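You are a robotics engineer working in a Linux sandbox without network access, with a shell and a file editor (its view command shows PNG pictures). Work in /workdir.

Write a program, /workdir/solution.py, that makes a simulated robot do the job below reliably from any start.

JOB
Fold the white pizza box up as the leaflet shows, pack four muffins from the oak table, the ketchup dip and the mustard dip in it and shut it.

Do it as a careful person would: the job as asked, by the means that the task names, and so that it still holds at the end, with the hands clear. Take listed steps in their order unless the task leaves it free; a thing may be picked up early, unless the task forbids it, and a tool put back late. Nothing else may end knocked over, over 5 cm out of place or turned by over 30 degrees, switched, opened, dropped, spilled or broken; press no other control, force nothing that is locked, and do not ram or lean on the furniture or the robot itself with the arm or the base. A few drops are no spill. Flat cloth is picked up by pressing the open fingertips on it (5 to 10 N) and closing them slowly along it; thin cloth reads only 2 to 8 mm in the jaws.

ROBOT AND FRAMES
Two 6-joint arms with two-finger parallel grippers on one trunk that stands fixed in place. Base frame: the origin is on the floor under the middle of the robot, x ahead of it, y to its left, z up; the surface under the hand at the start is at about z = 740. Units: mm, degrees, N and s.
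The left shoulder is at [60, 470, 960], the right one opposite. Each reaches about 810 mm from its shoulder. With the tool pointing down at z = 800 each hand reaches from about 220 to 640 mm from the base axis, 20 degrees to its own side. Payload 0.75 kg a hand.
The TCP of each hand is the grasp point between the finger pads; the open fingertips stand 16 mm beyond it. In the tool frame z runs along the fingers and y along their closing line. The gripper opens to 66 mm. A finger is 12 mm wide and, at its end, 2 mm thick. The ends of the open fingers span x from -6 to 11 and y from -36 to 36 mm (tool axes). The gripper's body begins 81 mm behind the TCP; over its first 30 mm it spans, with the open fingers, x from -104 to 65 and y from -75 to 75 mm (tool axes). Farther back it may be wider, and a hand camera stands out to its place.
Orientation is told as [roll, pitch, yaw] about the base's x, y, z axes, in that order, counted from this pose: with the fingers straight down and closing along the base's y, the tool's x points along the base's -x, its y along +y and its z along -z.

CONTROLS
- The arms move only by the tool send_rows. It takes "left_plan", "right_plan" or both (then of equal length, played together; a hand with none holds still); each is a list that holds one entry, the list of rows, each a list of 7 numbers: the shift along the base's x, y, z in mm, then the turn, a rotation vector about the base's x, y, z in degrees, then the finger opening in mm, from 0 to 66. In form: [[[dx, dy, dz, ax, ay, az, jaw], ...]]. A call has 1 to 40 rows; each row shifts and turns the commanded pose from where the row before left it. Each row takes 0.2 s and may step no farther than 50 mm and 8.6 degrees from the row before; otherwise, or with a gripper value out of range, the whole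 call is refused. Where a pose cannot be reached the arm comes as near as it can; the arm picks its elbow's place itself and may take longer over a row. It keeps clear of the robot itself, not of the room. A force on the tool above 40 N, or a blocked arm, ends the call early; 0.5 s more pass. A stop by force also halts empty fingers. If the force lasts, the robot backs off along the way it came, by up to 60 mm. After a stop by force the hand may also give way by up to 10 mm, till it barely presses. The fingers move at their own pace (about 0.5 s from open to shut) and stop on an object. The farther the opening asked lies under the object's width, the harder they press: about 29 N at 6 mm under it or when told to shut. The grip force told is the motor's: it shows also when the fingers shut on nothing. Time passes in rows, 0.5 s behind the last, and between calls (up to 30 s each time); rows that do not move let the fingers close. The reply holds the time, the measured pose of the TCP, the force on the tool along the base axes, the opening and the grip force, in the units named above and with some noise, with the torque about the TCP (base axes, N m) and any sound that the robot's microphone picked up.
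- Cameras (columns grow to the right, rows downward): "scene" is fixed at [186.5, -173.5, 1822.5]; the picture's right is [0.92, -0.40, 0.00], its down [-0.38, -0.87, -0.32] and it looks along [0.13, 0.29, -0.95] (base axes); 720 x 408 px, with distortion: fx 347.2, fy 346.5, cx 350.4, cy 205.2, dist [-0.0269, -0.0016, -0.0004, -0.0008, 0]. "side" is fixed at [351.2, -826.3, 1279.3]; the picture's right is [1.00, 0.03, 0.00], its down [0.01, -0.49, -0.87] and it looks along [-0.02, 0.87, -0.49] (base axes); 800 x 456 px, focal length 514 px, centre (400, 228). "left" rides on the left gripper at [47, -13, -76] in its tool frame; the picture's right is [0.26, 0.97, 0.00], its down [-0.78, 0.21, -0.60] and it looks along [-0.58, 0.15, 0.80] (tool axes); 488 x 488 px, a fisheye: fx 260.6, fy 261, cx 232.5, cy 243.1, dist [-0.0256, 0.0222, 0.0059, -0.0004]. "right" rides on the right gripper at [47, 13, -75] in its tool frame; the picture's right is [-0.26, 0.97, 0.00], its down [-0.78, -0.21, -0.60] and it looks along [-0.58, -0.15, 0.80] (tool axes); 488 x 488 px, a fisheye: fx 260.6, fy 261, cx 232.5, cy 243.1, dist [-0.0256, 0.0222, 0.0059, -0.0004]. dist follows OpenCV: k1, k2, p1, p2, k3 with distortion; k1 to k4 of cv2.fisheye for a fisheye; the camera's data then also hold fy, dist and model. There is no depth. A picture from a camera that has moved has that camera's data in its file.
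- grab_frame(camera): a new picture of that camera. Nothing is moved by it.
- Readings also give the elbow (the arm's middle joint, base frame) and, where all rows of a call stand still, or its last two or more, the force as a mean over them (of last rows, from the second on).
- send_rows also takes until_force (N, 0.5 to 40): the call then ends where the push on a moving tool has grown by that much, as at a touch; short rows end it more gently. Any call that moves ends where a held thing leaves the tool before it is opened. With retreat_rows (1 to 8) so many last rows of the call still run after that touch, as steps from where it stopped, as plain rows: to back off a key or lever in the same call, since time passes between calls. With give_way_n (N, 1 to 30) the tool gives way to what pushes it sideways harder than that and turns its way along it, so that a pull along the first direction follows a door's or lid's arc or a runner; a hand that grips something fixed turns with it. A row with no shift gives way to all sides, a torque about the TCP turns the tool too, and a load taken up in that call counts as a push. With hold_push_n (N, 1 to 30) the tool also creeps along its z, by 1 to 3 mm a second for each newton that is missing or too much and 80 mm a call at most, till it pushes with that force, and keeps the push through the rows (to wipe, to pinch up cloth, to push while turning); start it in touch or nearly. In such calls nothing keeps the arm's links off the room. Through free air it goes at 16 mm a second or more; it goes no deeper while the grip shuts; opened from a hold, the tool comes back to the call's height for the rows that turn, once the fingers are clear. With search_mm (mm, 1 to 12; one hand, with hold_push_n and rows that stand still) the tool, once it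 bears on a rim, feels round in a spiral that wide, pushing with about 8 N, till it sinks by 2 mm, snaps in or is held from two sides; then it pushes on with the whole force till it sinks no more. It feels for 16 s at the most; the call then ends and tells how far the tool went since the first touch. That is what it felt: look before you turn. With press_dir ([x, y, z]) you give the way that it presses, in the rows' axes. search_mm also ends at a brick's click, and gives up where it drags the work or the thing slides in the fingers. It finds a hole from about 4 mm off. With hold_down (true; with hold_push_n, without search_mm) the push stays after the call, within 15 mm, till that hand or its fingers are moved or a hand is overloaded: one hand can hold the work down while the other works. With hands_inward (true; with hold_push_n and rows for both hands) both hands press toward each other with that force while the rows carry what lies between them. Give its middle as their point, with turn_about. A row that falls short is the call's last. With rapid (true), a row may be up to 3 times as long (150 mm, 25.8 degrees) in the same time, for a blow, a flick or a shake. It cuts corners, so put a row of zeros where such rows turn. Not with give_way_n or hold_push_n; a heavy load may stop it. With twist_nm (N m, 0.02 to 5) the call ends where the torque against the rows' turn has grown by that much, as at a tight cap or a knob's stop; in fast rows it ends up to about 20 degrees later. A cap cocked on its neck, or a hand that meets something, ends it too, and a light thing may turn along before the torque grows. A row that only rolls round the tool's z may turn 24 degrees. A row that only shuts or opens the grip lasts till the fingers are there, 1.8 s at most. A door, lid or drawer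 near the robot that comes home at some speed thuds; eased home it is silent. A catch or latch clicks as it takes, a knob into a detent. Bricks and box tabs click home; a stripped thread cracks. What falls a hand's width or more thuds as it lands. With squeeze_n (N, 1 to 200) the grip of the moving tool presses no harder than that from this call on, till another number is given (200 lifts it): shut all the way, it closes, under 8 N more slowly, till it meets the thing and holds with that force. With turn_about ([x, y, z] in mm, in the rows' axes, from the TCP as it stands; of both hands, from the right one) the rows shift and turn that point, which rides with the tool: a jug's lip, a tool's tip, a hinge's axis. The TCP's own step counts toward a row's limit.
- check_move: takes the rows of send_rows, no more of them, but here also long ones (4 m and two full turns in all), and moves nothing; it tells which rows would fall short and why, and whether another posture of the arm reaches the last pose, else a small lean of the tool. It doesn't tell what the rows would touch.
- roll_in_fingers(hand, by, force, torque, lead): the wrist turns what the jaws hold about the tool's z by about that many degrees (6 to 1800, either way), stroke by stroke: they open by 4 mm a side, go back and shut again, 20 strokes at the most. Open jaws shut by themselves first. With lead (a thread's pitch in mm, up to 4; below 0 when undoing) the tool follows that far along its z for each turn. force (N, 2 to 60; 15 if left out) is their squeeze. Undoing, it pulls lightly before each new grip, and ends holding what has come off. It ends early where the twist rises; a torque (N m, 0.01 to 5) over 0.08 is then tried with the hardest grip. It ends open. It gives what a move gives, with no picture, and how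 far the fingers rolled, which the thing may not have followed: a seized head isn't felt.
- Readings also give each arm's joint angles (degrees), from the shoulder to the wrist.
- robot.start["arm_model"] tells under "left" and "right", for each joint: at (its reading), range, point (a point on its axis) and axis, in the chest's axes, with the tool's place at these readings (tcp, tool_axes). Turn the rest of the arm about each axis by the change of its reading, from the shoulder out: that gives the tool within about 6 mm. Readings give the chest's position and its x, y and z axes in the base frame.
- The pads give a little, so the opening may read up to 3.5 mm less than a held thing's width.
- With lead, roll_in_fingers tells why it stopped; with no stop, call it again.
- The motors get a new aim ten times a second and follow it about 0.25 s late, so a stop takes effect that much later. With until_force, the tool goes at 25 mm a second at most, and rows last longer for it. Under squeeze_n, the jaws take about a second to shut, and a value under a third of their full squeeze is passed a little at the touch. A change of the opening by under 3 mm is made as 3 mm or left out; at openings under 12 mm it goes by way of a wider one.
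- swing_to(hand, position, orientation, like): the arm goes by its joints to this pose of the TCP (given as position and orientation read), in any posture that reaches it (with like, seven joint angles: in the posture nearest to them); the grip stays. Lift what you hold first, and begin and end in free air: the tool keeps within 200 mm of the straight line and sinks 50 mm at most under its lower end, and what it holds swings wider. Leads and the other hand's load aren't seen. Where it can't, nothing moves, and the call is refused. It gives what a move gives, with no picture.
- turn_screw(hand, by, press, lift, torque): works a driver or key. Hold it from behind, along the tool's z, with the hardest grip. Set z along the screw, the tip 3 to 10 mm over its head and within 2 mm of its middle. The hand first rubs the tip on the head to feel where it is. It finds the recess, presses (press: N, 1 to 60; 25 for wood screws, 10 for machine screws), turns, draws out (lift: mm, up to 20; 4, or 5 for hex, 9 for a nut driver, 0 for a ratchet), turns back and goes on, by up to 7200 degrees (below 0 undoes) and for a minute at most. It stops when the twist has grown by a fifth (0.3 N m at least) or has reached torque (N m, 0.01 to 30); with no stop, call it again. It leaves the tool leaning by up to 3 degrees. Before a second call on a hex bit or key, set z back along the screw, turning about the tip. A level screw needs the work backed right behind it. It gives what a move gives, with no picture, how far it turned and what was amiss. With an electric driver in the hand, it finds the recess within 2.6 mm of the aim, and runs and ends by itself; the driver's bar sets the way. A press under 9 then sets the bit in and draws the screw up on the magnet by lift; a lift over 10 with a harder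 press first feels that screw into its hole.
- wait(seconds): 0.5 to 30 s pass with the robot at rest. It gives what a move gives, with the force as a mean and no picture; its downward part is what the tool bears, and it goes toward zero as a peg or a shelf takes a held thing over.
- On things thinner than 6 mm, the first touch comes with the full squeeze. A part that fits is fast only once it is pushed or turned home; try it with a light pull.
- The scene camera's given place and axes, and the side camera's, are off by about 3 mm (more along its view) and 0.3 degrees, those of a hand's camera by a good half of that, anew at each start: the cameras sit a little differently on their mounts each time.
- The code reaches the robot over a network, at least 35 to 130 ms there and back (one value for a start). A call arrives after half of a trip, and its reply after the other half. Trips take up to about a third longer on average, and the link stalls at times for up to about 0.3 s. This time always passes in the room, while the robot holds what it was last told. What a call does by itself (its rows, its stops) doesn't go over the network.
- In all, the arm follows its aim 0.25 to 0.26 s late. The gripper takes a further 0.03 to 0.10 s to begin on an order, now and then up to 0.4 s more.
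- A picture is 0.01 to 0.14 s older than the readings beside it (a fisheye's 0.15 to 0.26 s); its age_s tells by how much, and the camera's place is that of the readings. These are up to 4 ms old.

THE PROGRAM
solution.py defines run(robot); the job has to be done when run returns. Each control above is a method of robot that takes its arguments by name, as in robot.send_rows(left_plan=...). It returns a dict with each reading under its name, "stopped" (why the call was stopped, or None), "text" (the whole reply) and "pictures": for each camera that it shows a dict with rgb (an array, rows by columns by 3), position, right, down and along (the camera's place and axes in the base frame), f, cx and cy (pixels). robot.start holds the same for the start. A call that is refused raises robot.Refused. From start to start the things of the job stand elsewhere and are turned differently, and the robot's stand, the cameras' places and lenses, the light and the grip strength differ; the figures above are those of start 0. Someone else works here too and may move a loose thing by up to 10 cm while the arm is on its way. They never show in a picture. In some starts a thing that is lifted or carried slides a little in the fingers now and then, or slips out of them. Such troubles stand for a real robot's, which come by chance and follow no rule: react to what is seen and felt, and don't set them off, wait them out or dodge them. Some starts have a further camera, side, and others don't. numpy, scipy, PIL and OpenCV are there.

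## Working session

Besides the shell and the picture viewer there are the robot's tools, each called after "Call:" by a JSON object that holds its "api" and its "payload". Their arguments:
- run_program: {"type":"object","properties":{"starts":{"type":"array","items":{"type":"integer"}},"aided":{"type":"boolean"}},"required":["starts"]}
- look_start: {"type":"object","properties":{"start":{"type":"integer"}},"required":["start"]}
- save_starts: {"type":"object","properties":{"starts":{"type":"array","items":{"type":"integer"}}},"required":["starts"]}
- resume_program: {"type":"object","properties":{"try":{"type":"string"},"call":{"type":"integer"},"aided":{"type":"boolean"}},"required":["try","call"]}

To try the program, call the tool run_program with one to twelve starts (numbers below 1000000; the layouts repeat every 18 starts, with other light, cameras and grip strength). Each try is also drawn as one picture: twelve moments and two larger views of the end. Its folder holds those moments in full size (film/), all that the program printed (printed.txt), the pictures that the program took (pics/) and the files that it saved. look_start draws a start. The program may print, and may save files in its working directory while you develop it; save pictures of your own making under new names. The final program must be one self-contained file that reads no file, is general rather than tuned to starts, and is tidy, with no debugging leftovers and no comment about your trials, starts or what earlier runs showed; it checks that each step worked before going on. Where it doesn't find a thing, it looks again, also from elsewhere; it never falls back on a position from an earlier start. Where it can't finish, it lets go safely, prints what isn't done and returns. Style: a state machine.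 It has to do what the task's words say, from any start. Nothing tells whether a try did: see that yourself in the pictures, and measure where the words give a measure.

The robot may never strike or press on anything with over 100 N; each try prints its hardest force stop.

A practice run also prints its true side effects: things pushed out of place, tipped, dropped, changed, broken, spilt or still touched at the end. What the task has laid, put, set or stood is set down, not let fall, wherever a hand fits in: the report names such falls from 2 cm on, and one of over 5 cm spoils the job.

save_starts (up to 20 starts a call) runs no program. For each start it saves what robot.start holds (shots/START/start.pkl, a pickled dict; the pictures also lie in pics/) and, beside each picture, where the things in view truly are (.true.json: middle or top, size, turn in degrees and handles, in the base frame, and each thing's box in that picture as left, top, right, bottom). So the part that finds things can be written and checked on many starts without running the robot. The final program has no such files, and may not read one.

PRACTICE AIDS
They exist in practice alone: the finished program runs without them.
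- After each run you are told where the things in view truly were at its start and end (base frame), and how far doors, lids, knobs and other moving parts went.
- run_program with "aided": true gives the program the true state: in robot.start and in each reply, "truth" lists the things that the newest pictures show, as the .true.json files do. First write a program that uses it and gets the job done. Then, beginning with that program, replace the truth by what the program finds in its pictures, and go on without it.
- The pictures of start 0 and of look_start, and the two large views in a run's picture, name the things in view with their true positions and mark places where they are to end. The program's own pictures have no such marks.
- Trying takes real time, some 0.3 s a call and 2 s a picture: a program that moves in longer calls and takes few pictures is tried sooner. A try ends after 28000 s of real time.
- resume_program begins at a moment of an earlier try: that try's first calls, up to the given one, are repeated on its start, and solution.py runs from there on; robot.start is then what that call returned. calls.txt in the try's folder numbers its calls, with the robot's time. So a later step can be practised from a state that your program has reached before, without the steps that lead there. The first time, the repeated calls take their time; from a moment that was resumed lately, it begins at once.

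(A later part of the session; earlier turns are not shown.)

View /workdir/tmp/m.png

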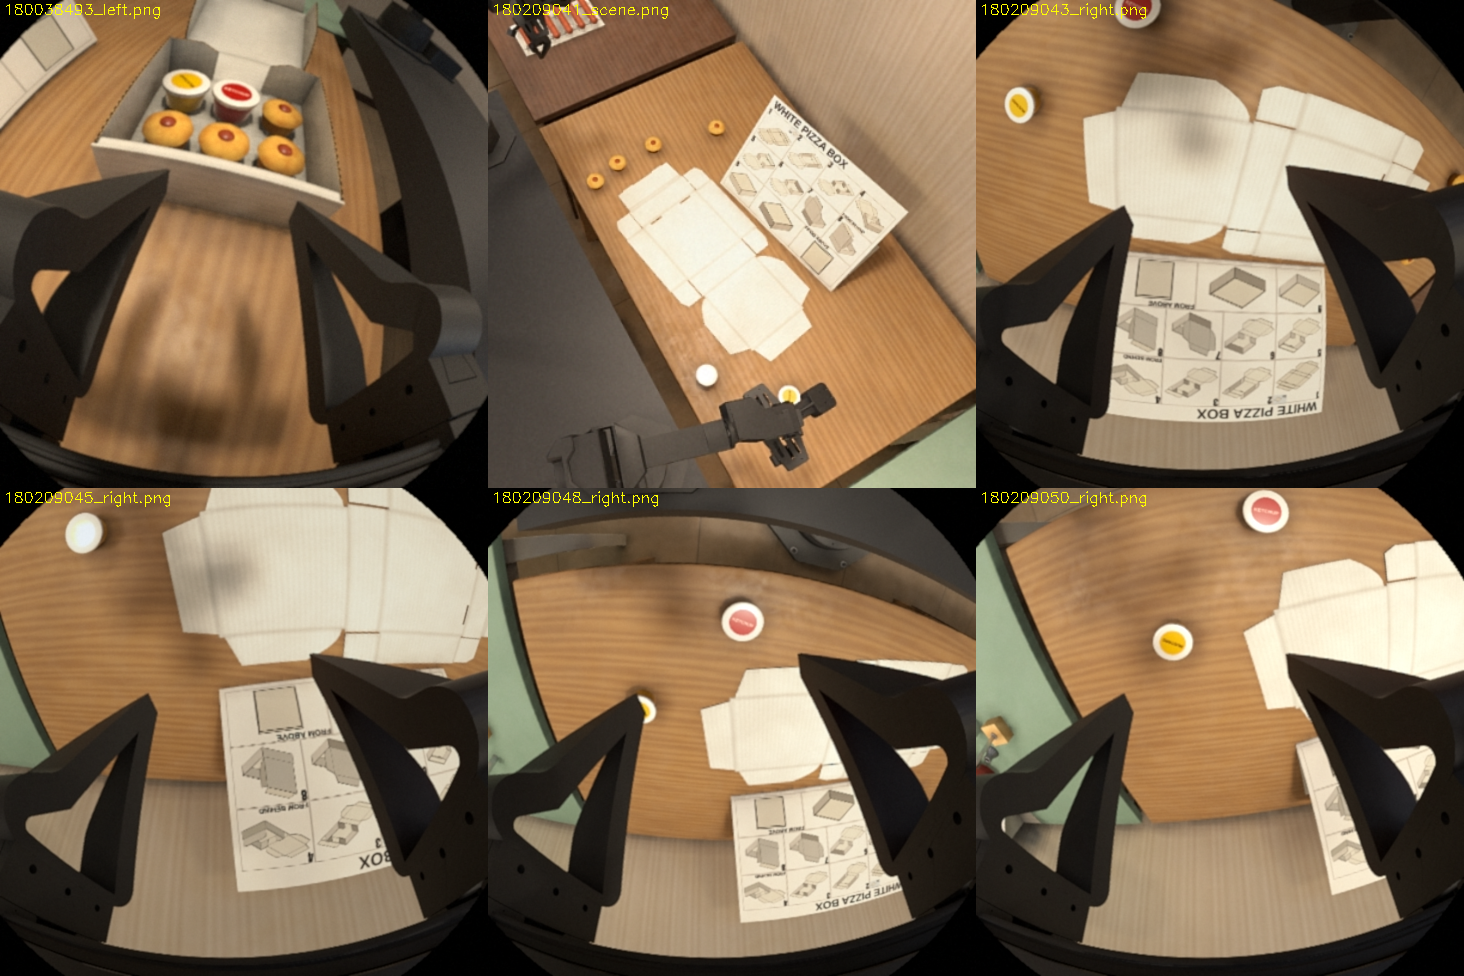

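```bash
cd /workdir && ls && wc -l src2/*.py solution.py && cat src2/d_items.py
```

```text
__pycache__
base.py
clr.py
ed.py
exp.py
fit1.py
fit2.py
fit3.py
fit4.py
fit5.py
fit6.py
fit7.py
fit8.py
geo.py
kin.py
last.sh
lg.sh
lib2.py
mk.sh
mk2.sh
mock.py
mock2.py
mont.py
pics
plan.py
pm.sh
runs
shots
smoke.py
solution.py
src
src2
start0
t.py
t_blank.py
tmp
vw.py
   306 src2/a_core.py
   227 src2/b_box.py
    68 src2/c_calib.py
   110 src2/d_items.py
   137 src2/e_rig.py
    98 src2/f_keys.py
   701 src2/g_job.py
   102 src2/x_dev.py
  1647 solution.py
  3396 total


# ----------------------------------------------------- muffins and dip cups

CELL = 2.0


def ring_means(image, inner, outer, sectors=1):
    """The mean of a map over each sector of a ring round every cell."""
    n = int(outer / CELL) + 1
    x, y = np.mgrid[-n:n + 1, -n:n + 1] * CELL
    ring = (np.hypot(x, y) >= inner) & (np.hypot(x, y) <= outer)
    sector = np.floor(atand(y, x) * sectors / 360) % sectors
    kernels = [(ring & (sector == k)).astype(np.float32) for k in range(sectors)]
    return np.array([cv2.filter2D(image, -1, k / k.sum()) for k in kernels])


def tints(rgb):
    """How yellow, how red and how pale each colour is."""
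    total = rgb.sum(-1) + 15
    return (rgb[..., 1] - rgb[..., 2]) / total, (rgb[..., 0] - rgb[..., 1]) / total, (rgb[..., 2] + 5) / total


class Item(NamedTuple):
    kind: str
    point: np.ndarray


def apart(points, items):
    """How far points are from the nearest of these items."""
    return np.min([np.linalg.norm(points - other, axis=-1) for other in [vec(9999, 0)] + [i.point for i in items]], 0)


def find_items(view, low, high, ground=TABLE):
    """The muffins and dips that stand between two corners of the table, the plainest first."""
    xs, ys = np.arange(low[0] - 36, high[0] + 36, CELL), np.arange(low[1] - 36, high[1] + 36, CELL)
    rgb, seen = view.plan(xs, ys, ground + 27)
    yellow, red, pale = tints(rgb)
    whole = ring_means(seen.astype(np.float32), 0, 26)[0] > 0.97
    crust = ring_means(yellow, 11, 19, 6)
    dome = np.sort(crust - ring_means(yellow, 28, 34, 6), 0)[1]
    dot = cv2.dilate(ring_means(red, 0, 4)[0], np.ones((7, 7))) - ring_means(red, 13, 20)[0]
    muffin = np.minimum(dome / 0.035, np.minimum(dot / 0.04, (crust.min(0) - 0.07) / 0.035)) + dome
    lid = ring_means(pale, 19, 24, 6)
    label = ring_means(pale, 0, 14, 3).max(0)
    bright = ring_means(rgb[..., 2], 19, 24, 6).min(0) / (ring_means(rgb[..., 2], 0, 14)[0] + 10)
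    dip = np.minimum((lid.min(0) - label) / 0.05, bright / 1.3)
    score = np.maximum(muffin, dip) * whole
    found = []
    while score.max() > 1:
        i, j = np.unravel_index(score.argmax(), score.shape)
        kind = "muffin"
        if dip[i, j] > 1:
            patch = np.s_[max(i - 5, 0):i + 6, max(j - 5, 0):j + 6]
            kind = "mustard" if yellow[patch].mean() > 0.5 * red[patch].mean() else "ketchup"
        point = centre_item(view, kind, vec(xs[i], ys[j]), ground)
        if point is not None:
            found.append(Item(kind, point))
        score[max(i - 17, 0):i + 18, max(j - 17, 0):j + 18] = 0
    return found


def centre_item(view, kind, point, ground):
    """Fit a circle to a muffin's dome or to a dip's label. Returns its middle, or None if it is no such circle."""
    radius, height = (23.5, 22.5) if kind == "muffin" else (17.0, 31.0)
    angles = np.arange(0, 360, 10.0)
    out = np.c_[cosd(angles), sind(angles)]
    for reach in (8, 4):
        r = np.arange(radius - reach - 2, radius + reach + 2.01, 0.5)
        xy = point + out[:, None] * r[:, None]
        rgb, seen = view.sample(view.project(np.dstack([xy, np.full(xy.shape[:2], ground + height)])))
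        yellow, _, pale = tints(rgb)
        inside = yellow * np.sqrt(rgb[..., 0]) if kind == "muffin" else -pale
        fall = (inside[:, :-6] - inside[:, 6:]) * seen.all(1)[:, None]
        edge, x = r[3 + fall.argmax(1)], vec(0, 0, radius)
        ok = fall.max(1) > 0.25 * np.median(fall.max(1))
        x = robust_step(lambda c: (edge - out @ c[:2] - c[2]) * ok, x, 1.0, x, vec(10, 10, 2))
        point = point + x[:2]
    fits = ok & (np.abs(edge - out @ x[:2] - x[2]) < 2.5)
    return point if fits.mean() > 0.6 and abs(x[2] - radius) < 3.5 else None


# ---------------------------------------------------------------- the table

class Table:
    """Where the scene camera shows the oak top, bare or under the box and the items."""

    def __init__(self, view, box, items):
        self.corner = vec(100, -800)
        xs, ys = np.arange(self.corner[0], 900, CELL), np.arange(self.corner[1], 800, CELL)
        rgb, seen = view.plan(xs, ys, TABLE)
        ahead = seen & (np.abs(xs[:, None] - 430) < 130) & (np.abs(ys) < 450)
        oak = np.median(rgb[ahead & (paleness(rgb) < np.percentile(paleness(rgb)[ahead], 50))], 0)
        top = seen & (np.linalg.norm(unit(rgb + 1) - unit(oak), axis=-1) < 0.09) & (rgb[..., 0] > 0.5 * oak[0])
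        top = top.astype(np.uint8)
        for P in box.corners():
            outline = self.cell(P[:, :2])[:, ::-1].copy()
            cv2.fillPoly(top, [outline], 1)
            cv2.polylines(top, [outline], True, 1, int(16 / CELL))
        for item in items:
            cv2.circle(top, self.cell(item.point)[::-1].tolist(), int(45 / CELL), 1, -1)
        top = cv2.morphologyEx(top, cv2.MORPH_CLOSE, np.ones((5, 5), np.uint8))
        self.distance = cv2.distanceTransform(top, cv2.DIST_L2, 5) * CELL

    def cell(self, xy):
        return np.round((xy - self.corner) / CELL).astype(np.int32)

    def room(self, xy):
        """How far these points are from the table's edges and from whatever else stands on it."""
        return self.distance[tuple(self.cell(xy).T)]
```

```bash
cd /workdir && cat src2/g_job.py
```

```text
# ------------------------------------------------------------------ the job

class State(Enum):
    CALIBRATE = "find the blank"
    SURVEY = "find the muffins and the dips"
    CLEAR = "make room for the blank"
    ALIGN = "bring the blank within reach of both hands"
    FAR_SIDE = "fold up the far side"
    NEAR_SIDE = "fold up the near side"
    BACK_EARS = "fold in the back ears"
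    FRONT_EARS = "fold in the front ears"
    FRONT = "fold up the front wall"
    ROLL = "roll the front wall over"
    TABS = "press the tabs into their slots"
    BACK = "fold up the back wall"
    WINGS = "fold in the lid's wings"
    FLAP = "fold in the lid's flap"
    PACK = "pack the muffins and the dips"
    SHUT = "shut the lid"
    RECOVER = "let go and find the box again"
    DONE = "done"


ORDER = list(State)
WORK = ORDER[ORDER.index(State.FAR_SIDE):ORDER.index(State.RECOVER)]
GOODS = Counter(muffin=4, ketchup=1, mustard=1)
SQUEEZE = {"muffin": 3, "ketchup": 7, "mustard": 7}
# Places in the box, the left hand's first and the right hand's last, with the most lean that each has room for.
SLOTS = [((54, 34), 35), ((0, 34), 25), ((-54, -34), 5), ((-54, 34), 5), ((0, -34), 25), ((54, -34), 35)]
# Calibration views: place over the blank, then the hand's veer, lean and roll.
LOOKOUTS = [((0, 0, 110), 0, 10, 0), ((50, 30, 70), 30, 35, 40), ((-50, 0, 80), -25, 35, -40),
            ((-30, -30, 110), 10, 15, -85), ((20, 0, 80), -10, 40, 0), ((30, 20, 100), 0, 15, 85)]
UPRIGHT = 83.5                                 # the least angle of a side at which the front wall rolls over its ear
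TABLE_LOW, TABLE_HIGH = vec(170, -740), vec(820, 620)


class Job:
    """The state machine. Each state is a method that returns the next state, or raises Failed."""

    def __init__(self, robot):
        self.rig = Rig(robot)
        self.left, self.right = self.arms = self.rig.arms
        self.box = Box((400, 0, 0))
        self.stage = State.CALIBRATE
        self.table = self.goal = None
        self.items, self.packed = [], []
        self.failures = Counter()

    def run(self):
        state = State.CALIBRATE
        while state is not State.DONE:
            if state in WORK:
                self.stage = state
            try:
                state = getattr(self, state.name.lower())()
            except Failed as trouble:
                self.failures[state] += 1
                if self.failures[state] > (8 if state in (State.CLEAR, State.ALIGN, State.PACK) else 4):
                    return self.give_up(state, trouble)
                state = State.RECOVER
        print("The box is folded, packed and shut.")

    def give_up(self, state, trouble):
        self.let_go()
        with suppress(Failed):
            self.park()
        undone = WORK[WORK.index(self.stage):] if self.stage in WORK else WORK
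        print(f"Could not {state.value}: {trouble}. Not done: {', '.join(step.value for step in undone)}.")

    def reached(self, step):
        return self.stage in WORK[WORK.index(step):]

    # -- moving in the box's frame

    def world(self, key):
        return Key(self.box.place(key.p), self.box.axes @ key.R, key.jaw, self.box.axes @ key.push)

    def here(self, arm):
        p, R = arm.pose(arm.aim)
        return Key(self.box.local(p), self.box.axes.T @ R, arm.jaw)

    def go(self, arm, keys, speed, **options):
        self.go_both({arm: keys}, speed, **options)

    def go_both(self, paths, speed, **options):
        self.rig.move({arm: [self.world(key) for key in keys] for arm, keys in paths.items()}, speed, **options)

    def approach(self, arm, key, clear=90):
        """Bring an empty hand to a pose in free air, by way of a safe height."""
        here = self.here(arm)
        self.go(arm, [here, here.at(max(here.p[2], clear)), key.at(max(key.p[2], clear)), key], 150)
        self.rig.swing(arm, self.world(key))

    def hold(self, arm, key, force=22):
        """From above, press the box down."""
        self.go(arm, [key.moved(6 * UP)], 150)
        self.go(arm, [key, key.pushing(-force * UP)], 20)

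    def rise(self, arm, height=100):
        here = self.here(arm)
        self.go(arm, [here, here.at(max(here.p[2], height))], 120)

    def park(self):
        """Take both hands out of the scene camera's way."""
        for arm in self.arms:
            self.rig.swing(arm, Key(vec(300, -540 * arm.sign, 980), DOWN, arm.jaw))

    def let_go(self):
        """Set down what a hand carries, open the jaws and draw both hands back."""
        for arm in self.arms:
            with suppress(Failed):
                if arm.jaw == 0 and arm.width > 30:
                    self.go(arm, [self.here(arm).at(10)], 40, until_force=12)
            with suppress(Failed):
                here = self.here(arm)
                here = here.opened(min(arm.width + 20, 66))
                self.go(arm, [here, here, here], 50, squeeze_n=200)
                self.go(arm, [here.backed(90)], 80)
                self.rise(arm, 150)

    # -- looking

    def locate(self, *free, scan=()):
        """Bring the box's pose, and the angles named in `free`, up to date. With `scan`, try these for the first."""
        self.rig.wait(0.5)
        views = [self.rig.look(arm) for arm in self.arms if not arm.push.any()] + [self.rig.look()]
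        box = self.box.fit(views)
        if len(scan):
            box = box.scan(views, free[0], scan)
        box = box.fit(views, free, (8, 4, 2))
        borne_out = box.fits(views, 0.5) or any(box.fits([view], 0.75) for view in views)
        check(borne_out, "the box is not as it should be")
        self.box = box

    def find_box(self, turns, shapes=({},)):
        """With the hands away, search the table for the box: turned by these angles, in any of these shapes."""
        self.park()
        view = self.rig.look()
        boxes = [Box(self.box.pose, {**self.box.angles, **shape}).search(view, turns) for shape in shapes]
        box = max(boxes, key=lambda box: box.score([view]))
        check(box.fits([view], 0.4), "the box is not to be seen")
        self.box = box
        return view

    def off_goal(self, tolerance):
        return (np.abs(self.box.pose - self.goal) > tolerance).any()

    # -- getting ready

    def calibrate(self):
        """Find the flat blank, and learn from pictures of it where the hands and the cameras truly are."""
        scene = self.find_box(np.arange(-180, 180, 3.0))
        self.box.pose[2] = (self.box.pose[2] + 180) % 360 - 180
        views = []
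        for arm in self.arms:
            for (x, y, z), veer, lean, roll in LOOKOUTS:
                p = self.box.place((x, (60 if arm is self.left else -110) - y * arm.sign, z))
                heading = arm.heading(p)
                axes = [frame(leaning(heading + veer * arm.sign, lean + more), rz(heading) @ Y) @ rz(roll * arm.sign)
                        for more in (0, 10, 20, 30)]
                axes = [R for R in axes if arm.reaches(p, R)]
                with suppress(Failed):
                    check(axes, "the view is out of reach")
                    self.rig.move({arm: [Key(p, axes[0], 66)] * 3}, 150)
                    views.append(self.rig.look(arm))
            self.rig.move({arm: [Key(vec(300, -540 * arm.sign, 980), DOWN, 66)]}, 200)
        moved = self.box.search(self.rig.look(), np.arange(-45, 45, 3.0)).pose - self.box.pose
        check(np.abs(moved).max() < 3, "the blank has been moved")
        check(all(sum(view.arm is arm for view in views) > 3 for arm in self.arms), "the blank is out of reach")
        self.box = calibrate(self.arms, views, self.box)
        shares = [np.divide(*np.add(self.box.match([view], 1.5), 1)) for view in views]
        check(np.sort(shares)[1] > 0.7, "the hands' pictures of the blank do not agree")
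        fit_camera(scene, self.box, (15, 9, 6), 0.3, 4)
        self.rig.scene_pose = scene.R, scene.p
        return State.SURVEY

    def survey(self):
        """List the items on the table, and choose the place to work at."""
        self.park()
        scene = self.rig.look()
        self.items = []
        self.add_items(scene)
        for x, y in ((380, 250), (520, 330), (250, 400), (380, 450), (380, 80)):
            for arm in {self.left if kind == "muffin" else self.right for kind in self.missing()}:
                p = vec(x, -y * arm.sign, 990)
                self.rig.swing(arm, Key(p, frame(leaning(arm.heading(p), 5), rz(arm.heading(p)) @ Y), arm.jaw))
                self.add_items(self.rig.look(arm))
        check(not self.missing(), f"not found: {', '.join(self.missing().elements())}")
        self.table = Table(scene, self.box, self.items)
        if self.goal is None:
            self.goal = self.work_place()
        in_place = self.reached(State.FRONT) and not self.off_goal((35, 25, 10))
        return self.stage if in_place or self.box.angles["back"] > 55 else State.CLEAR

    def missing(self):
        return GOODS - Counter(item.kind for item in self.items + self.packed)

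    def add_items(self, view):
        """Add what this picture shows of the missing items, those nearest to the box first."""
        found = find_items(view, TABLE_LOW, TABLE_HIGH)
        for item in sorted(found, key=lambda item: np.hypot(*(item.point - self.box.pose[:2]))):
            in_box, listed = self.box.local(vec(*item.point, 0))[:2], self.items
            if self.stage is State.PACK and np.abs(in_box).max() < 85:
                item, listed = Item(item.kind, in_box), self.packed
            if self.missing()[item.kind] and apart(item.point, listed) > 35:
                listed.append(item)

    def work_place(self):
        """A pose for the blank with free table round it, at which the hand has room beside the robot's stand."""
        def awkwardness(box):
            beyond = self.table.room(box.place(EDGE_POINT[EDGE_POINT[:, 0] > 100])[:, :2]).min()
            before = self.table.room(box.place((-153, 0, 0))[:2])
            return abs(box.pose[0] - 400) + 4 * max(0, 20 - beyond) + 2 * max(0, 12 - before)

        key = Side(-1, 0, 20).landing(9, -3)
        for box in sorted((Box((x, 10, 0)) for x in range(388, 420, 3)), key=awkwardness):
            if self.rig.allows(self.right, Key(box.place(key.p), key.R, key.jaw)):
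                return box.pose
        raise Failed("there is no place to work at")

    def way(self, shares):
        """The box's poses at these shares of its way to the place of work, turning about the blank's middle."""
        start, end = (Box(pose).place((0, -84, 0))[:2] for pose in (self.box.pose, self.goal))
        for t in shares:
            heading = self.box.pose[2] + t * (self.goal[2] - self.box.pose[2])
            yield vec(*(start + t * (end - start) + rz(heading)[:2, :2] @ (0, 84)), heading)

    def leeway(self, points):
        """By how much items at these points stay clear of the blank's way and of the hands at work on it."""
        gaps = [Box(pose).gap(points) - 32 for pose in self.way(np.linspace(0, 1, 8))]
        return np.min(gaps + [Box(self.goal).gap(points) - 55], 0)

    def clear(self):
        """Set aside the items that are in the blank's way."""
        for item in self.crowding():
            arm = self.hand_for(item)
            self.set_aside(arm, *self.pick(arm, item))
            self.rise(arm, 120)
        check(not self.crowding(), "there is no room on the table")
        return State.ALIGN

    def crowding(self):
        return [item for item in self.items if self.leeway([item.point])[0] < 0]

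    def align(self):
        """Slide the box to the place of work."""
        for overshoot in (1.08, 1.25, 1.5, 1.7, 1.7, 1.7, 1.7):
            if self.reached(State.BACK):
                self.grip_wall()
                self.slide_to(self.goal)
                self.leave_wall()
                return self.stage
            keys = {arm: resting(arm, np.clip(315 - self.box.place((0, y, 0))[0], 0, 55), y, lean)
                    for arm, y, lean in ((self.left, 35, 18), (self.right, -200, 8))}
            for arm, key in keys.items():
                self.approach(arm, key.at(90))
            self.locate()
            if not self.off_goal((4, 6, 2)):
                return self.stage if self.stage in WORK else State.FAR_SIDE
            self.go_both({arm: [key.moved(6 * UP)] for arm, key in keys.items()}, 100)
            way, paths = [Box(pose) for pose in self.way(np.linspace(0, overshoot, 6))], {}
            for arm, key in keys.items():
                start = way[0].place(key.p)
                along = unit(way[-1].place(key.p) - start + 1e-6)
                press = (17 - 6 * along @ rz(arm.heading(start)) @ X) * -UP    # a hand that reaches out digs in
                paths[arm] = [Key(box.place(key.p), box.axes @ key.R, key.jaw, press + 7 * along) for box in way]
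            self.go_both({arm: [key, key.pushing(-12 * UP)] for arm, key in keys.items()}, 20)
            self.rig.move(paths, 40)
            self.box = Box(way[-1].pose, self.box.angles)
            self.go_both({arm: [key, key.at(90)] for arm, key in keys.items()}, 60)
            self.box.pose = self.goal.copy()
        raise Failed("the blank does not follow the hands")

    def recover(self):
        self.let_go()
        if self.stage is State.TABS:
            self.stage = State.ROLL
        if not self.rig.scene_pose:
            return State.CALIBRATE
        shapes = [{}]
        if self.reached(State.BACK):
            shapes += [dict(back=back, lid=0) for back in range(0, 50, 7)]
        if self.reached(State.SHUT):
            shapes += [dict(back=back, lid=lid) for back in (30, 45, 60, 75, 88) for lid in range(17, 93, 15)]
        self.find_box(np.arange(-45, 45, 3.0), shapes)
        return State.SURVEY

    # -- folding

    def far_side(self):
        self.fold_side(1, self.left, Side(1, 55, 27), Side(1, 75, 30), 142.5, resting(self.right, -55, 35))
        return State.NEAR_SIDE

    def near_side(self):
        self.fold_side(-1, self.right, Side(-1, 0, 20), Side(-1, -70, 15), 148, resting(self.left, 35, 10))
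        return State.BACK_EARS

    def fold_side(self, s, arm, lift, sweep, end, rest):
        """Start a side wall by the friction of a pad on its edge, then fold it far over so that it stays upright."""
        name, holder, again = ("side", s), self.other(arm), self.failures[self.stage]
        self.approach(arm, lift.landing(4, 90))
        self.approach(holder, rest.at(95))
        self.locate(name, scan=np.arange(0, 100, 4) if again else ())
        if self.box.angles[name] > UPRIGHT:
            return
        self.hold(holder, rest)

        def against_holder(keys, speed):
            pushes = [rest.pushing(-0.4 * key.push * (1, 1, 0) - 23 * UP) for key in keys]
            self.go_both({arm: keys, holder: pushes}, speed)

        if self.box.angles[name] < 8:
            self.go(arm, [lift.landing(4, 4)], 150)
            self.go(arm, [lift.landing(4, -3), lift.landing(4, -3, 0, -4)], 15)
            against_holder([lift.landing(0, -3, 3, -4), lift.landing(0, -3, 17, -5)], 15)
< truncated lines 318-420 >
..., 39, 5), (61, 20, 3, 38, 3), (61, 3, 0, 38, 1))], 15)
        self.go(arm, [inner_pad(y, 3, 0, jaw) for y, jaw in ((70, 28), (80, 16), (88.5, 6), (93, 0), (93, 0))], 10)
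        check(6.5 < arm.width < 11, "the front wall is not doubled")
        self.go(arm, [on_wall(4, 24)] * 2, 10)
        return State.TABS

    def tabs(self):
        """Drag the inner wall down till its tabs stand in the slots, then press it home from above."""
        arm, clicks = self.left, self.rig.clicks
        self.go(arm, [on_wall(14, 24)], 30)
        self.rig.swing(arm, self.world(on_wall(14, 24)))
        self.go(arm, [on_wall(14)] * 6, 10, squeeze_n=17)
        check(6.5 < arm.width < 12, "the front wall is not doubled")
        for z, force in ((14, 8), (12, 14), (10, 14), (8, 14), (6, 14), (6, 0)):
            self.go(arm, [on_wall(z).pushing(-force * UP)], 10)
        self.go(arm, [on_wall(6, 24)] * 2, 10, squeeze_n=200)
        top = Key(vec(0, 91, 58), tool(-UP, X, Y), 60)
        self.approach(arm, top.at(95))
        self.hold(arm, top, 18)
        self.rise(arm)
        check(self.rig.clicks >= clicks + 2, "the tabs have not clicked home")
        self.box.angles.update(front=90, rim=90, inner=90)
        for s in (1, -1):
            if self.box.angles["side", s] > 88.5:
                self.ease_out(s)
            self.box.angles["side", s] = 89
        self.rise(self.right)
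        return State.BACK

    def ease_out(self, s):
        """Nudge a side wall outward from within: if it leaned inward, the lid's wing would land on its edge."""
        key = resting(self.left, 50 * s, 40, 10).at(48)
        self.approach(self.left, key.at(90))
        self.go(self.left, [key, key.moved(14 * s * X), key.moved(14 * s * X), key, key.at(100)], 30)

    def grip_wall(self, *free, scan=()):
        """Take the box by its front wall with the left hand, if that does not hold it yet."""
        if not self.left.push.any():
            self.approach(self.left, on_wall(90, 34))
            self.locate(*free, scan=scan)
            self.go(self.left, [on_wall(25, 34)], 100)
            self.go(self.left, [on_wall(25)] * 5 + [on_wall(25).pushing(-6 * UP)], 50)
        check(6.5 < self.left.width < 11, "the left hand has no hold of the front wall")

    def slide_to(self, pose):
        self.box = Box(pose, self.box.angles)
        self.go(self.left, [on_wall(25), on_wall(25), on_wall(25).pushing(-6 * UP)], 50)

    def leave_wall(self):
        self.go(self.left, [on_wall(25), on_wall(25, 30), on_wall(25, 30), on_wall(90, 30)], 100)

    def back(self):
        """Tip the box to get under the lid, then push the back wall upright and hold it there."""
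        arm = self.right
        self.approach(arm, prodding(-420, 90, 68), 110)
        self.grip_wall("back", scan=np.arange(0, 50, 1.5) if self.failures[self.stage] else ())
        if self.box.angles["back"] < 24:
            self.go(self.left, [on_wall(25, 0, tilt) for tilt in range(0, 21, 2)], 30)
            self.go(arm, [prodding(-335, 95, 68)], 60)
            self.go(self.left, [on_wall(25, 0, tilt) for tilt in range(18, -1, -2)]
                    + [on_wall(25).pushing(-6 * UP)], 30)
            self.go(arm, [under_lid(a, r) for a, r in ((30, 260), (40, 260), (50, 260), (60, 256))], 80)
            self.go(arm, [prodding(-195, 205, 68), prodding(-170, 160, 66), prodding(-150, 115, 62)], 60)
            self.go(arm, [prodding(y, z, lean, (force, 0)) for y, z, lean, force in (
                (-128, 75, 58, 1), (-112, 52, 55, 2), (-99, 45, 50, 6))], 40)
            self.rig.wait(20)
            self.go(arm, [prodding(*key) for key in (
                (-99, 45, 50), (-120, 42, 60), (-150, 45, 66), (-230, 70, 68), (-330, 110, 68), (-420, 130, 60))], 60)
        self.approach(arm, prodding(-420, 230, 50, jaw=60))
        self.box.angles.update(back=35, lid=-1)
        self.locate("back", scan=np.arange(0, 60, 1.5))
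        check(self.box.angles["back"] > 24, "the back wall has not taken a fold")
        return State.WINGS

    def wings(self):
        for s in (1, -1):
            def grip(angle):
                angles = {**self.box.angles, ("wing", s): angle}
                return pinching(("wing", s), angles, (125.8 * s, -299.4), vec(-s * sind(25), cosd(25), 0), s * X)

            if self.box.angles["wing", s] < 80:
                self.approach(self.right, prodding(-420, 230, 50, jaw=60), 200)
                self.grip_wall("back")
                self.slide_to((385, 20, -6 * s))
                self.locate("back")
                self.bend(self.right, ("wing", s), grip, 150, 88, 20, 200)
                self.box.angles["flap"] = -13
        return State.FLAP

    def flap(self):
        def grip(angle):
            back = np.interp(angle, (0, 90), (rest, 15))
            return pinching("flap", {**self.box.angles, "back": back, "flap": angle}, (0, -362.8), Y, -X)

        self.approach(self.right, prodding(-420, 230, 50, jaw=60), 200)
        self.grip_wall("back")
        self.slide_to((380, 20, 3))
        self.locate("back")
        rest = self.box.angles["back"]
        self.bend(self.right, "flap", grip, 125, 73, 8, 200)
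        self.box.angles["back"] = 20
        self.leave_wall()
        return State.PACK

    # -- packing

    def hand_for(self, item):
        return self.left if item.point[1] > self.goal[1] else self.right

    def gripping(self, point, ground, heading, lean):
        """The key with open jaws about an item at this point; all but the result is in the base frame."""
        R = frame(leaning(heading, lean), rz(heading) @ Y)
        return Key(self.box.local(vec(*point, ground + 19) + 10 * R[:, 2]), self.box.axes.T @ R, 66)

    def grasp(self, arm, item):
        """The heading and the lean for taking an item: as upright as the reach allows, clear of its neighbours."""
        options = []
        for lean in range(0, 55, 5):
            for veer in (0, 30, -30, 60, -60, 90, -90):
                heading = arm.heading(item.point) + veer
                key = self.world(self.gripping(item.point, TABLE, heading, lean))
                if arm.reaches(key.p + self.headroom(arm) * UP, key.R):
                    fingers = item.point + np.outer((40, -40), key.R[:2, 1])
                    room = apart(fingers, [other for other in self.items if other is not item]).min()
                    to_wall = self.box.gap(fingers).min() if self.reached(State.BACK_EARS) else np.inf
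                    cost = abs(lean - 5) + abs(veer) / 30 + 2 * max(0, 42 - room) + max(0, 25 - to_wall)
                    options.append((cost, heading, lean, key))
        for _, heading, lean, key in sorted(options, key=lambda option: option[0]):
            if self.rig.allows(arm, key):
                return heading, lean
        raise Failed(f"the {item.kind} is out of reach")

    def headroom(self, arm):
        """The height at which a hand passes over the box on its side."""
        return 80 if arm is self.left else max(80, np.concatenate(self.box.corners())[:, 2].max() - FLOOR + 35)

    def pick(self, arm, item):
        """Find an item again from right above and take it. Returns it and the hand's lean."""
        clear = self.headroom(arm)
        for _ in range(4):
            heading, lean = self.grasp(arm, item)
            self.approach(arm, self.gripping(item.point, TABLE, heading, lean).moved(45 * UP), clear)
            self.rig.wait(0.5)
            self.items = [other for other in self.items if other is not item]
            seen = [new for new in find_items(self.rig.look(arm), item.point - 120, item.point + 120)
                    if new.kind == item.kind and apart(new.point, self.items) > 30]
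            check(seen, f"the {item.kind} is gone from its place")
            was, item = item, min(seen, key=lambda new: np.hypot(*(new.point - item.point)))
            self.items.append(item)
            if np.hypot(*(item.point - was.point)) < 10:
                break
            clear = 50
        key = self.gripping(item.point, TABLE, heading, lean)
        self.go(arm, [key.moved(40 * UP), key], 60)
        self.go(arm, [key.opened(0)] * 4, 60, squeeze_n=SQUEEZE[item.kind])
        check(30 < arm.width < 54, f"the fingers missed the {item.kind}")
        self.items.pop()
        return item, lean

    def put(self, arm, item, way, key, ground):
        """Carry an item along these keys, set it down and see that it stands there. Returns where."""
        self.go(arm, [k.opened(0) for k in (*way, key.at(45))], 120, carrying=True)
        self.go(arm, [key.opened(0)] * 2, 40, carrying=True)
        self.go(arm, [key.opened(57)] * 3, 40, squeeze_n=200)
        self.go(arm, [key.opened(57).at(70), key.at(80), key.at(80)], 80)
        self.rig.wait(0.5)
        aim = self.world(key).p[:2]
        seen = [new for new in find_items(self.rig.look(arm), aim - 20, aim + 20, ground)
                if new.kind == item.kind and np.hypot(*(new.point - aim)) < 20]
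        check(seen, f"the {item.kind} is not where it was set down")
        return seen[0].point

    def set_aside(self, arm, item, lean):
        """Set the item in this hand on the nearest free spot of the table that is handy for packing."""
        spots = np.mgrid[270:700:10, -640:560:10].reshape(2, -1).T.astype(float)
        reach = np.hypot(*(spots - arm.shoulder[:2]).T)
        crowding = 20 * np.maximum(0, 85 - apart(spots, self.items)) + 50 * np.maximum(0, 15 - self.leeway(spots))
        order = (apart(spots, [item]) + crowding + 5 * np.maximum(0, reach - 535)).argsort()
        for spot in spots[order][((reach > 260) & (self.table.room(spots) > 45))[order]]:
            key = self.gripping(spot, TABLE, arm.heading(spot), lean)
            if all(arm.reaches(*self.world(k)[:2]) for k in (key, key.at(80))):
                point = self.put(arm, item, [self.here(arm).at(50), key.at(50)], key, TABLE)
                return self.items.append(Item(item.kind, point))
        raise Failed("there is no room on the table")

    def pack(self):
        """Pack the items one by one, those that need the most reach first."""
        def urgency(item):
            arm = self.hand_for(item)
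            return arm is self.right, np.hypot(*(item.point - arm.shoulder[:2]))

        for _ in range(16):
            if not self.items:
                return State.SHUT
            self.stow(max(self.items, key=urgency))
        raise Failed("the items cannot be brought within easy reach")

    def stow(self, item):
        """Set an item in a free place of the box or, if the hand has to lean too far for that, nearer by."""
        arm = self.hand_for(item)
        self.approach(self.other(arm), self.aside(self.other(arm)), self.headroom(self.other(arm)))
        self.locate("back", scan=np.arange(8, 40, 2))
        slot, most = max(SLOTS[::-arm.sign], key=lambda slot: min(apart(vec(*slot[0]), self.packed), 45))
        check(apart(vec(*slot), self.packed) > 35, "there is no room left in the box")
        item, lean = self.pick(arm, item)
        if lean > most:
            return self.set_aside(arm, item, lean)
        key = self.gripping(self.box.place((*slot, 0))[:2], FLOOR, self.box.pose[2], lean)
        high = self.headroom(arm)
        over = [key.at(high).moved(-200 * Y), key.at(110).moved(-50 * Y)] if arm is self.right else []
        point = self.put(arm, item, [self.here(arm).at(high), *over, key.at(80)], key, FLOOR)
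        self.packed.append(Item(item.kind, self.box.local(vec(*point, 0))[:2]))
        self.go(arm, [key.at(80), *over[::-1]], 120)

    def aside(self, arm):
        """Where a hand waits, looking at the box, while the other one packs."""
        return resting(arm, 0, 240, 0).at(130) if arm is self.left else prodding(-420, 230, 50, jaw=60)

    # -- shutting

    def shut(self):
        if not (self.failures[State.SHUT] and self.is_shut()):
            self.close_lid()
            check(self.is_shut(), "the lid does not stay shut")
        self.park()
        return State.DONE

    def is_shut(self):
        """Whether the lid lies level, as it does only with its wings and its flap inside."""
        self.approach(self.left, pegging(230, 110))
        self.rig.wait(0.5)
        views = self.rig.look(self.left), self.rig.look()
        likeness, lid = max((Box(self.box.pose, dict(back=88, lid=lid)).likeness(views), lid) for lid in range(60, 100))
        return likeness > 0.8 and lid > 89

    def close_lid(self):
        """Raise the lid and bring it down with the right hand while the left one tucks the flap in."""
        left, right = self.arms
        self.approach(right, self.aside(right), self.headroom(right))
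        self.approach(left, pegging(150, 110))
        self.locate("back", "lid")
        self.hold(left, pegging(90, 63), 15)
        self.go(right, [prodding(-380, 100, 68)], 120)
        self.go(right, [under_lid(a, r) for a, r in (
            (26, 215), (35, 215), (45, 215), (55, 212), (65, 205), (75, 180), (85, 140))], 80)
        self.go(right, [cupping(90, 0, 0, 65), cupping(85, 0, 50, 58), cupping(63, 2)], 50)
        self.go(right, [cupping(rise, 3) for rise in (55, 45, 35, 29, 25)], 30)
        if right.lag() > 8:
            self.go(right, [cupping(63), cupping(85, 0, 50, 58)], 50)
            raise Failed("a wing has caught on a side wall")
        self.go(left, [pegging(90, 63), pegging(90, 70), pegging(170, 80)], 80)
        self.box.angles.update(back=90, lid=60)
        self.tuck_flap()
        self.go_both({left: [pegging(77, 92, (-3, 0)), pegging(81, 76, (-3, 0)), pegging(84, 66, (-2, 0))],
                      right: [cupping(rise, 4) for rise in (16, 10, 5)]}, 20)
        self.go(left, [pegging(110, 75), pegging(110, 110), pegging(72, 110)], 60)
        self.go_both({left: [pegging(72, 80), pegging(74, 63, (0, -3)), pegging(74, 63, (0, -8))],
                      right: [cupping(3, 3), cupping(0, 2), cupping(0, 2)]}, 20)
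        self.rig.wait(10)
        self.go(right, [cupping(0), cupping(0).moved(vec(0, -60, 60))], 60)
        self.go(left, [pegging(74, 63), pegging(100, 130), pegging(230, 110)], 60)
        self.box.angles.update(back=88, lid=92, flap=87)

    def tuck_flap(self):
        """Bend the flap in under the half-shut lid, anew if the lid sinks meanwhile."""
        def lid_rise():
            self.locate("lid", scan=np.arange(44, 82, 1.5))
            return 90 - self.box.angles["lid"]

        rise = lid_rise()
        for _ in range(3):
            check(rise > 14, "the lid has come down before its flap")
            self.go(self.left, [on_flap(rise, 55).moved(30 * Y), on_flap(rise, 55)], 80)
            self.go(self.left, [on_flap(rise, angle, 2) for angle in (73, 86, 98, 110)] + [on_flap(rise, 112)], 30)
            was, rise = rise, lid_rise()
            if rise > was - 5:
                return
        raise Failed("the flap does not bend in")


def run(robot):
    Job(robot).run()
```

```bash
cd /workdir && sed -n 305,430p src2/g_job.py
```

```text
        self.locate(name, scan=np.arange(0, 100, 4) if again else ())
        if self.box.angles[name] > UPRIGHT:
            return
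        self.hold(holder, rest)

        def against_holder(keys, speed):
            pushes = [rest.pushing(-0.4 * key.push * (1, 1, 0) - 23 * UP) for key in keys]
            self.go_both({arm: keys, holder: pushes}, speed)

        if self.box.angles[name] < 8:
            self.go(arm, [lift.landing(4, 4)], 150)
            self.go(arm, [lift.landing(4, -3), lift.landing(4, -3, 0, -4)], 15)
            against_holder([lift.landing(0, -3, 3, -4), lift.landing(0, -3, 17, -5)], 15)
            against_holder([lift.lifting(a, 17) for a in (1, 2, 4, 6, 8, 10, 12, 15, 18, 21, 25, 30, 35)], 30)
            check(arm.grip > 3, "the side slipped off the finger")
            against_holder([lift.landing(-10, 25, 3), lift.landing(7, 21)], 40)
        start = max(10, self.box.angles[name] - 15)
        self.go(arm, [sweep.sweeping(start, 0).moved(8 * sweep.out)], 60)
        self.go(arm, [sweep.sweeping(a, 3) for a in (start, *steps(start, end, 5))]
                + [sweep.sweeping(end, 8 + again)], 50)
        self.rig.wait(20)
        self.go(arm, [sweep.sweeping(a, 0) for a in range(145, 90, -10)]
                + [sweep.pad(22, 50, 10, 50), sweep.pad(30, 90, 10, 50)], 80)
        self.rise(holder)
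        self.box.angles.update({name: 87, ("ear", s, 1): -12, ("ear", s, -1): -12})
        self.locate(name, ("ear", s, 1), ("ear", s, -1), scan=np.arange(0, 104, 4))
        check(self.box.angles[name] > UPRIGHT, "the side does not stay upright")

    def back_ears(self):
        self.fold_ears(-1, self.right, resting(self.left, 0, 130), vec(0.1, 0.2, 0))
        return State.FRONT_EARS

    def front_ears(self):
        self.fold_ears(1, self.left, resting(self.right, 0, -175, jaw=60), vec(0.1, 0, 0))
        return State.FRONT

    def fold_ears(self, t, arm, rest, lean):
        holder = self.other(arm)
        self.approach(holder, rest.at(100))
        self.approach(arm, resting(arm, 0, 150 * t, 10).at(120))
        self.locate()
        self.hold(holder, rest)
        for s in (-1, 1):
            def grip(angle):
                angles = {("side", s): 90 + 2 * (angle > 120), ("ear", s, t): angle}
                return pinching(("ear", s, t), angles, (128 * s, 136.3 * t), -s * X, s * t * Y, lean * (s > 0))

            if self.box.angles["ear", s, t] < 80:
                self.bend(arm, ("ear", s, t), grip, 149, 89, 20)
        self.rise(holder)

    def bend(self, arm, name, grip, most, rest, seconds, clear=90):
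        """Pinch a panel, fold it past its place and hold it there till the crease has set."""
        start = self.box.angles[name]
        self.approach(arm, grip(start).opened(60).backed(65), clear)
        self.go(arm, [grip(start).opened(60)], 120)
        self.go(arm, [grip(start).opened(jaw) for jaw in (20, 6, 0, 0, 0)], 50)
        check(0.8 < arm.width < 4.5, "the fingers missed the card")
        self.go(arm, [grip(a) for a in (*steps(start, most, 10), most)], 80)
        self.rig.wait(seconds)
        check(0.8 < arm.width < 4.5, "the card slipped out of the fingers")
        self.go(arm, [grip(a) for a in steps(most, rest, 10)]
                + [grip(rest).opened(15), grip(rest).opened(30), grip(rest).opened(30).backed(65)], 80)
        self.box.angles[name] = rest

    def other(self, arm):
        return self.right if arm is self.left else self.left

    def pin(self, ready, *free, scan=()):
        """Bring the left hand to the pose `ready`, and pin the box's bottom with the right one, if it does not yet."""
        self.approach(self.left, ready)
        if not self.right.push.any():
            key = Key(vec(0, -65, 2), tool(leaning(90, 35), Y, -X), 0)
            self.approach(self.right, key.at(100))
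            self.locate(*free, scan=scan)
            self.hold(self.right, key)

    def front(self):
        """Start the front wall by friction on its free edge, then get behind it and push it upright."""
        arm, depth = self.left, 119.3
        self.pin(front_pad(223, 100, 5, 60), "front", scan=np.arange(0, 64, 2) if self.failures[self.stage] else ())
        if self.box.angles["front"] > 35:
            return State.ROLL
        self.go(arm, [front_pad(223, 4, 5, 60)], 100)
        self.go(arm, [front_pad(223, -3, 5, 60), front_pad(223, -3, 5, 60, 0, -4)], 15)
        self.go(arm, [front_pad(216, -3, 5, 60, 3, -4), front_pad(216, -3, 5, 60, 10, -5)], 15)
        self.go(arm, [front_pad(96.6 + depth * cosd(a), depth * sind(a) - 3, 5, 60,
                                10, min(2 * a - 3, 1) - 10 * sind(a))
                      for a in (0.5, 1, 2, 3, 5, 7, 9, 12, 15, 18)], 30)
        check(arm.grip > 1.5, "the front wall slipped off the finger")
        self.go(arm, [front_pad(y, z, tilt, 66, force) for y, z, tilt, force in (
            (205, 38, 20, 4), (195, 40, 35, 2), (180, 40, 40, 1), (160, 40, 40, 1),
            (140, 42, 35, 1), (120, 45, 25, 2), (105, 45, 12, 3), (98, 45, 5, 3))], 40)
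        self.go(arm, [front_pad(130, 45, 25, 66), front_pad(180, 55, 30, 66), inner_pad(200, 85, 30, 55)], 80)
        self.box.angles["front"] = 42
        return State.ROLL

    def roll(self):
        """Push the wall's upper part over the ears and down inside, and pinch it against the wall."""
        arm, creased = self.left, self.box.angles["rim"] > 0
        self.pin(inner_pad(200, 100, 30, 55))
        self.locate("front", *("rim", "inner") * creased, scan=np.arange(0, 64, 2))
        check(self.box.angles["front"] > 30, "the front wall has not risen")
        if creased:
            self.go(arm, [front_pad(y, z, tilt, 66, force) for y, z, tilt, force in (
                (200, 36, 50, 0), (150, 36, 50, 0), (130, 42, 45, 1), (110, 44, 38, 1), (99, 44, 30, 2))], 50)
        else:
            self.go(arm, [inner_pad(200, 72, 28, 55)], 80)
            self.go(arm, [inner_pad(y, z, 28, 55, force) for y, z, force in (
                (160, 80, 1), (125, 92, 1), (99, 98, 2))], 50)
            self.go(arm, [inner_pad(94 - 42 * sind(a) + 3 * cosd(a), 58 + 42 * cosd(a) + 2 * sind(a), 28, 55,
                                    3 * cosd(a), -5 * sind(a)) for a in (15, 30, 45, 60, 72)], 40)
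        self.box.angles.update(rim=34, inner=62)
        self.go(arm, [inner_pad(y, z, tilt, jaw, 0, -force) for y, z, tilt, jaw, force in (
            (60, 66, 28, 46, 5), (60, 58, 25, 44, 5), (60, 48, 20, 42, 5),
            (61, 36, 12, 39, 5), (61, 20, 3, 38, 3), (61, 3, 0, 38, 1))], 15)
        self.go(arm, [inner_pad(y, 3, 0, jaw) for y, jaw in ((70, 28), (80, 16), (88.5, 6), (93, 0), (93, 0))], 10)
        check(6.5 < arm.width < 11, "the front wall is not doubled")
        self.go(arm, [on_wall(4, 24)] * 2, 10)
        return State.TABS

    def tabs(self):
        """Drag the inner wall down till its tabs stand in the slots, then press it home from above."""
        arm, clicks = self.left, self.rig.clicks
        self.go(arm, [on_wall(14, 24)], 30)
        self.rig.swing(arm, self.world(on_wall(14, 24)))
```

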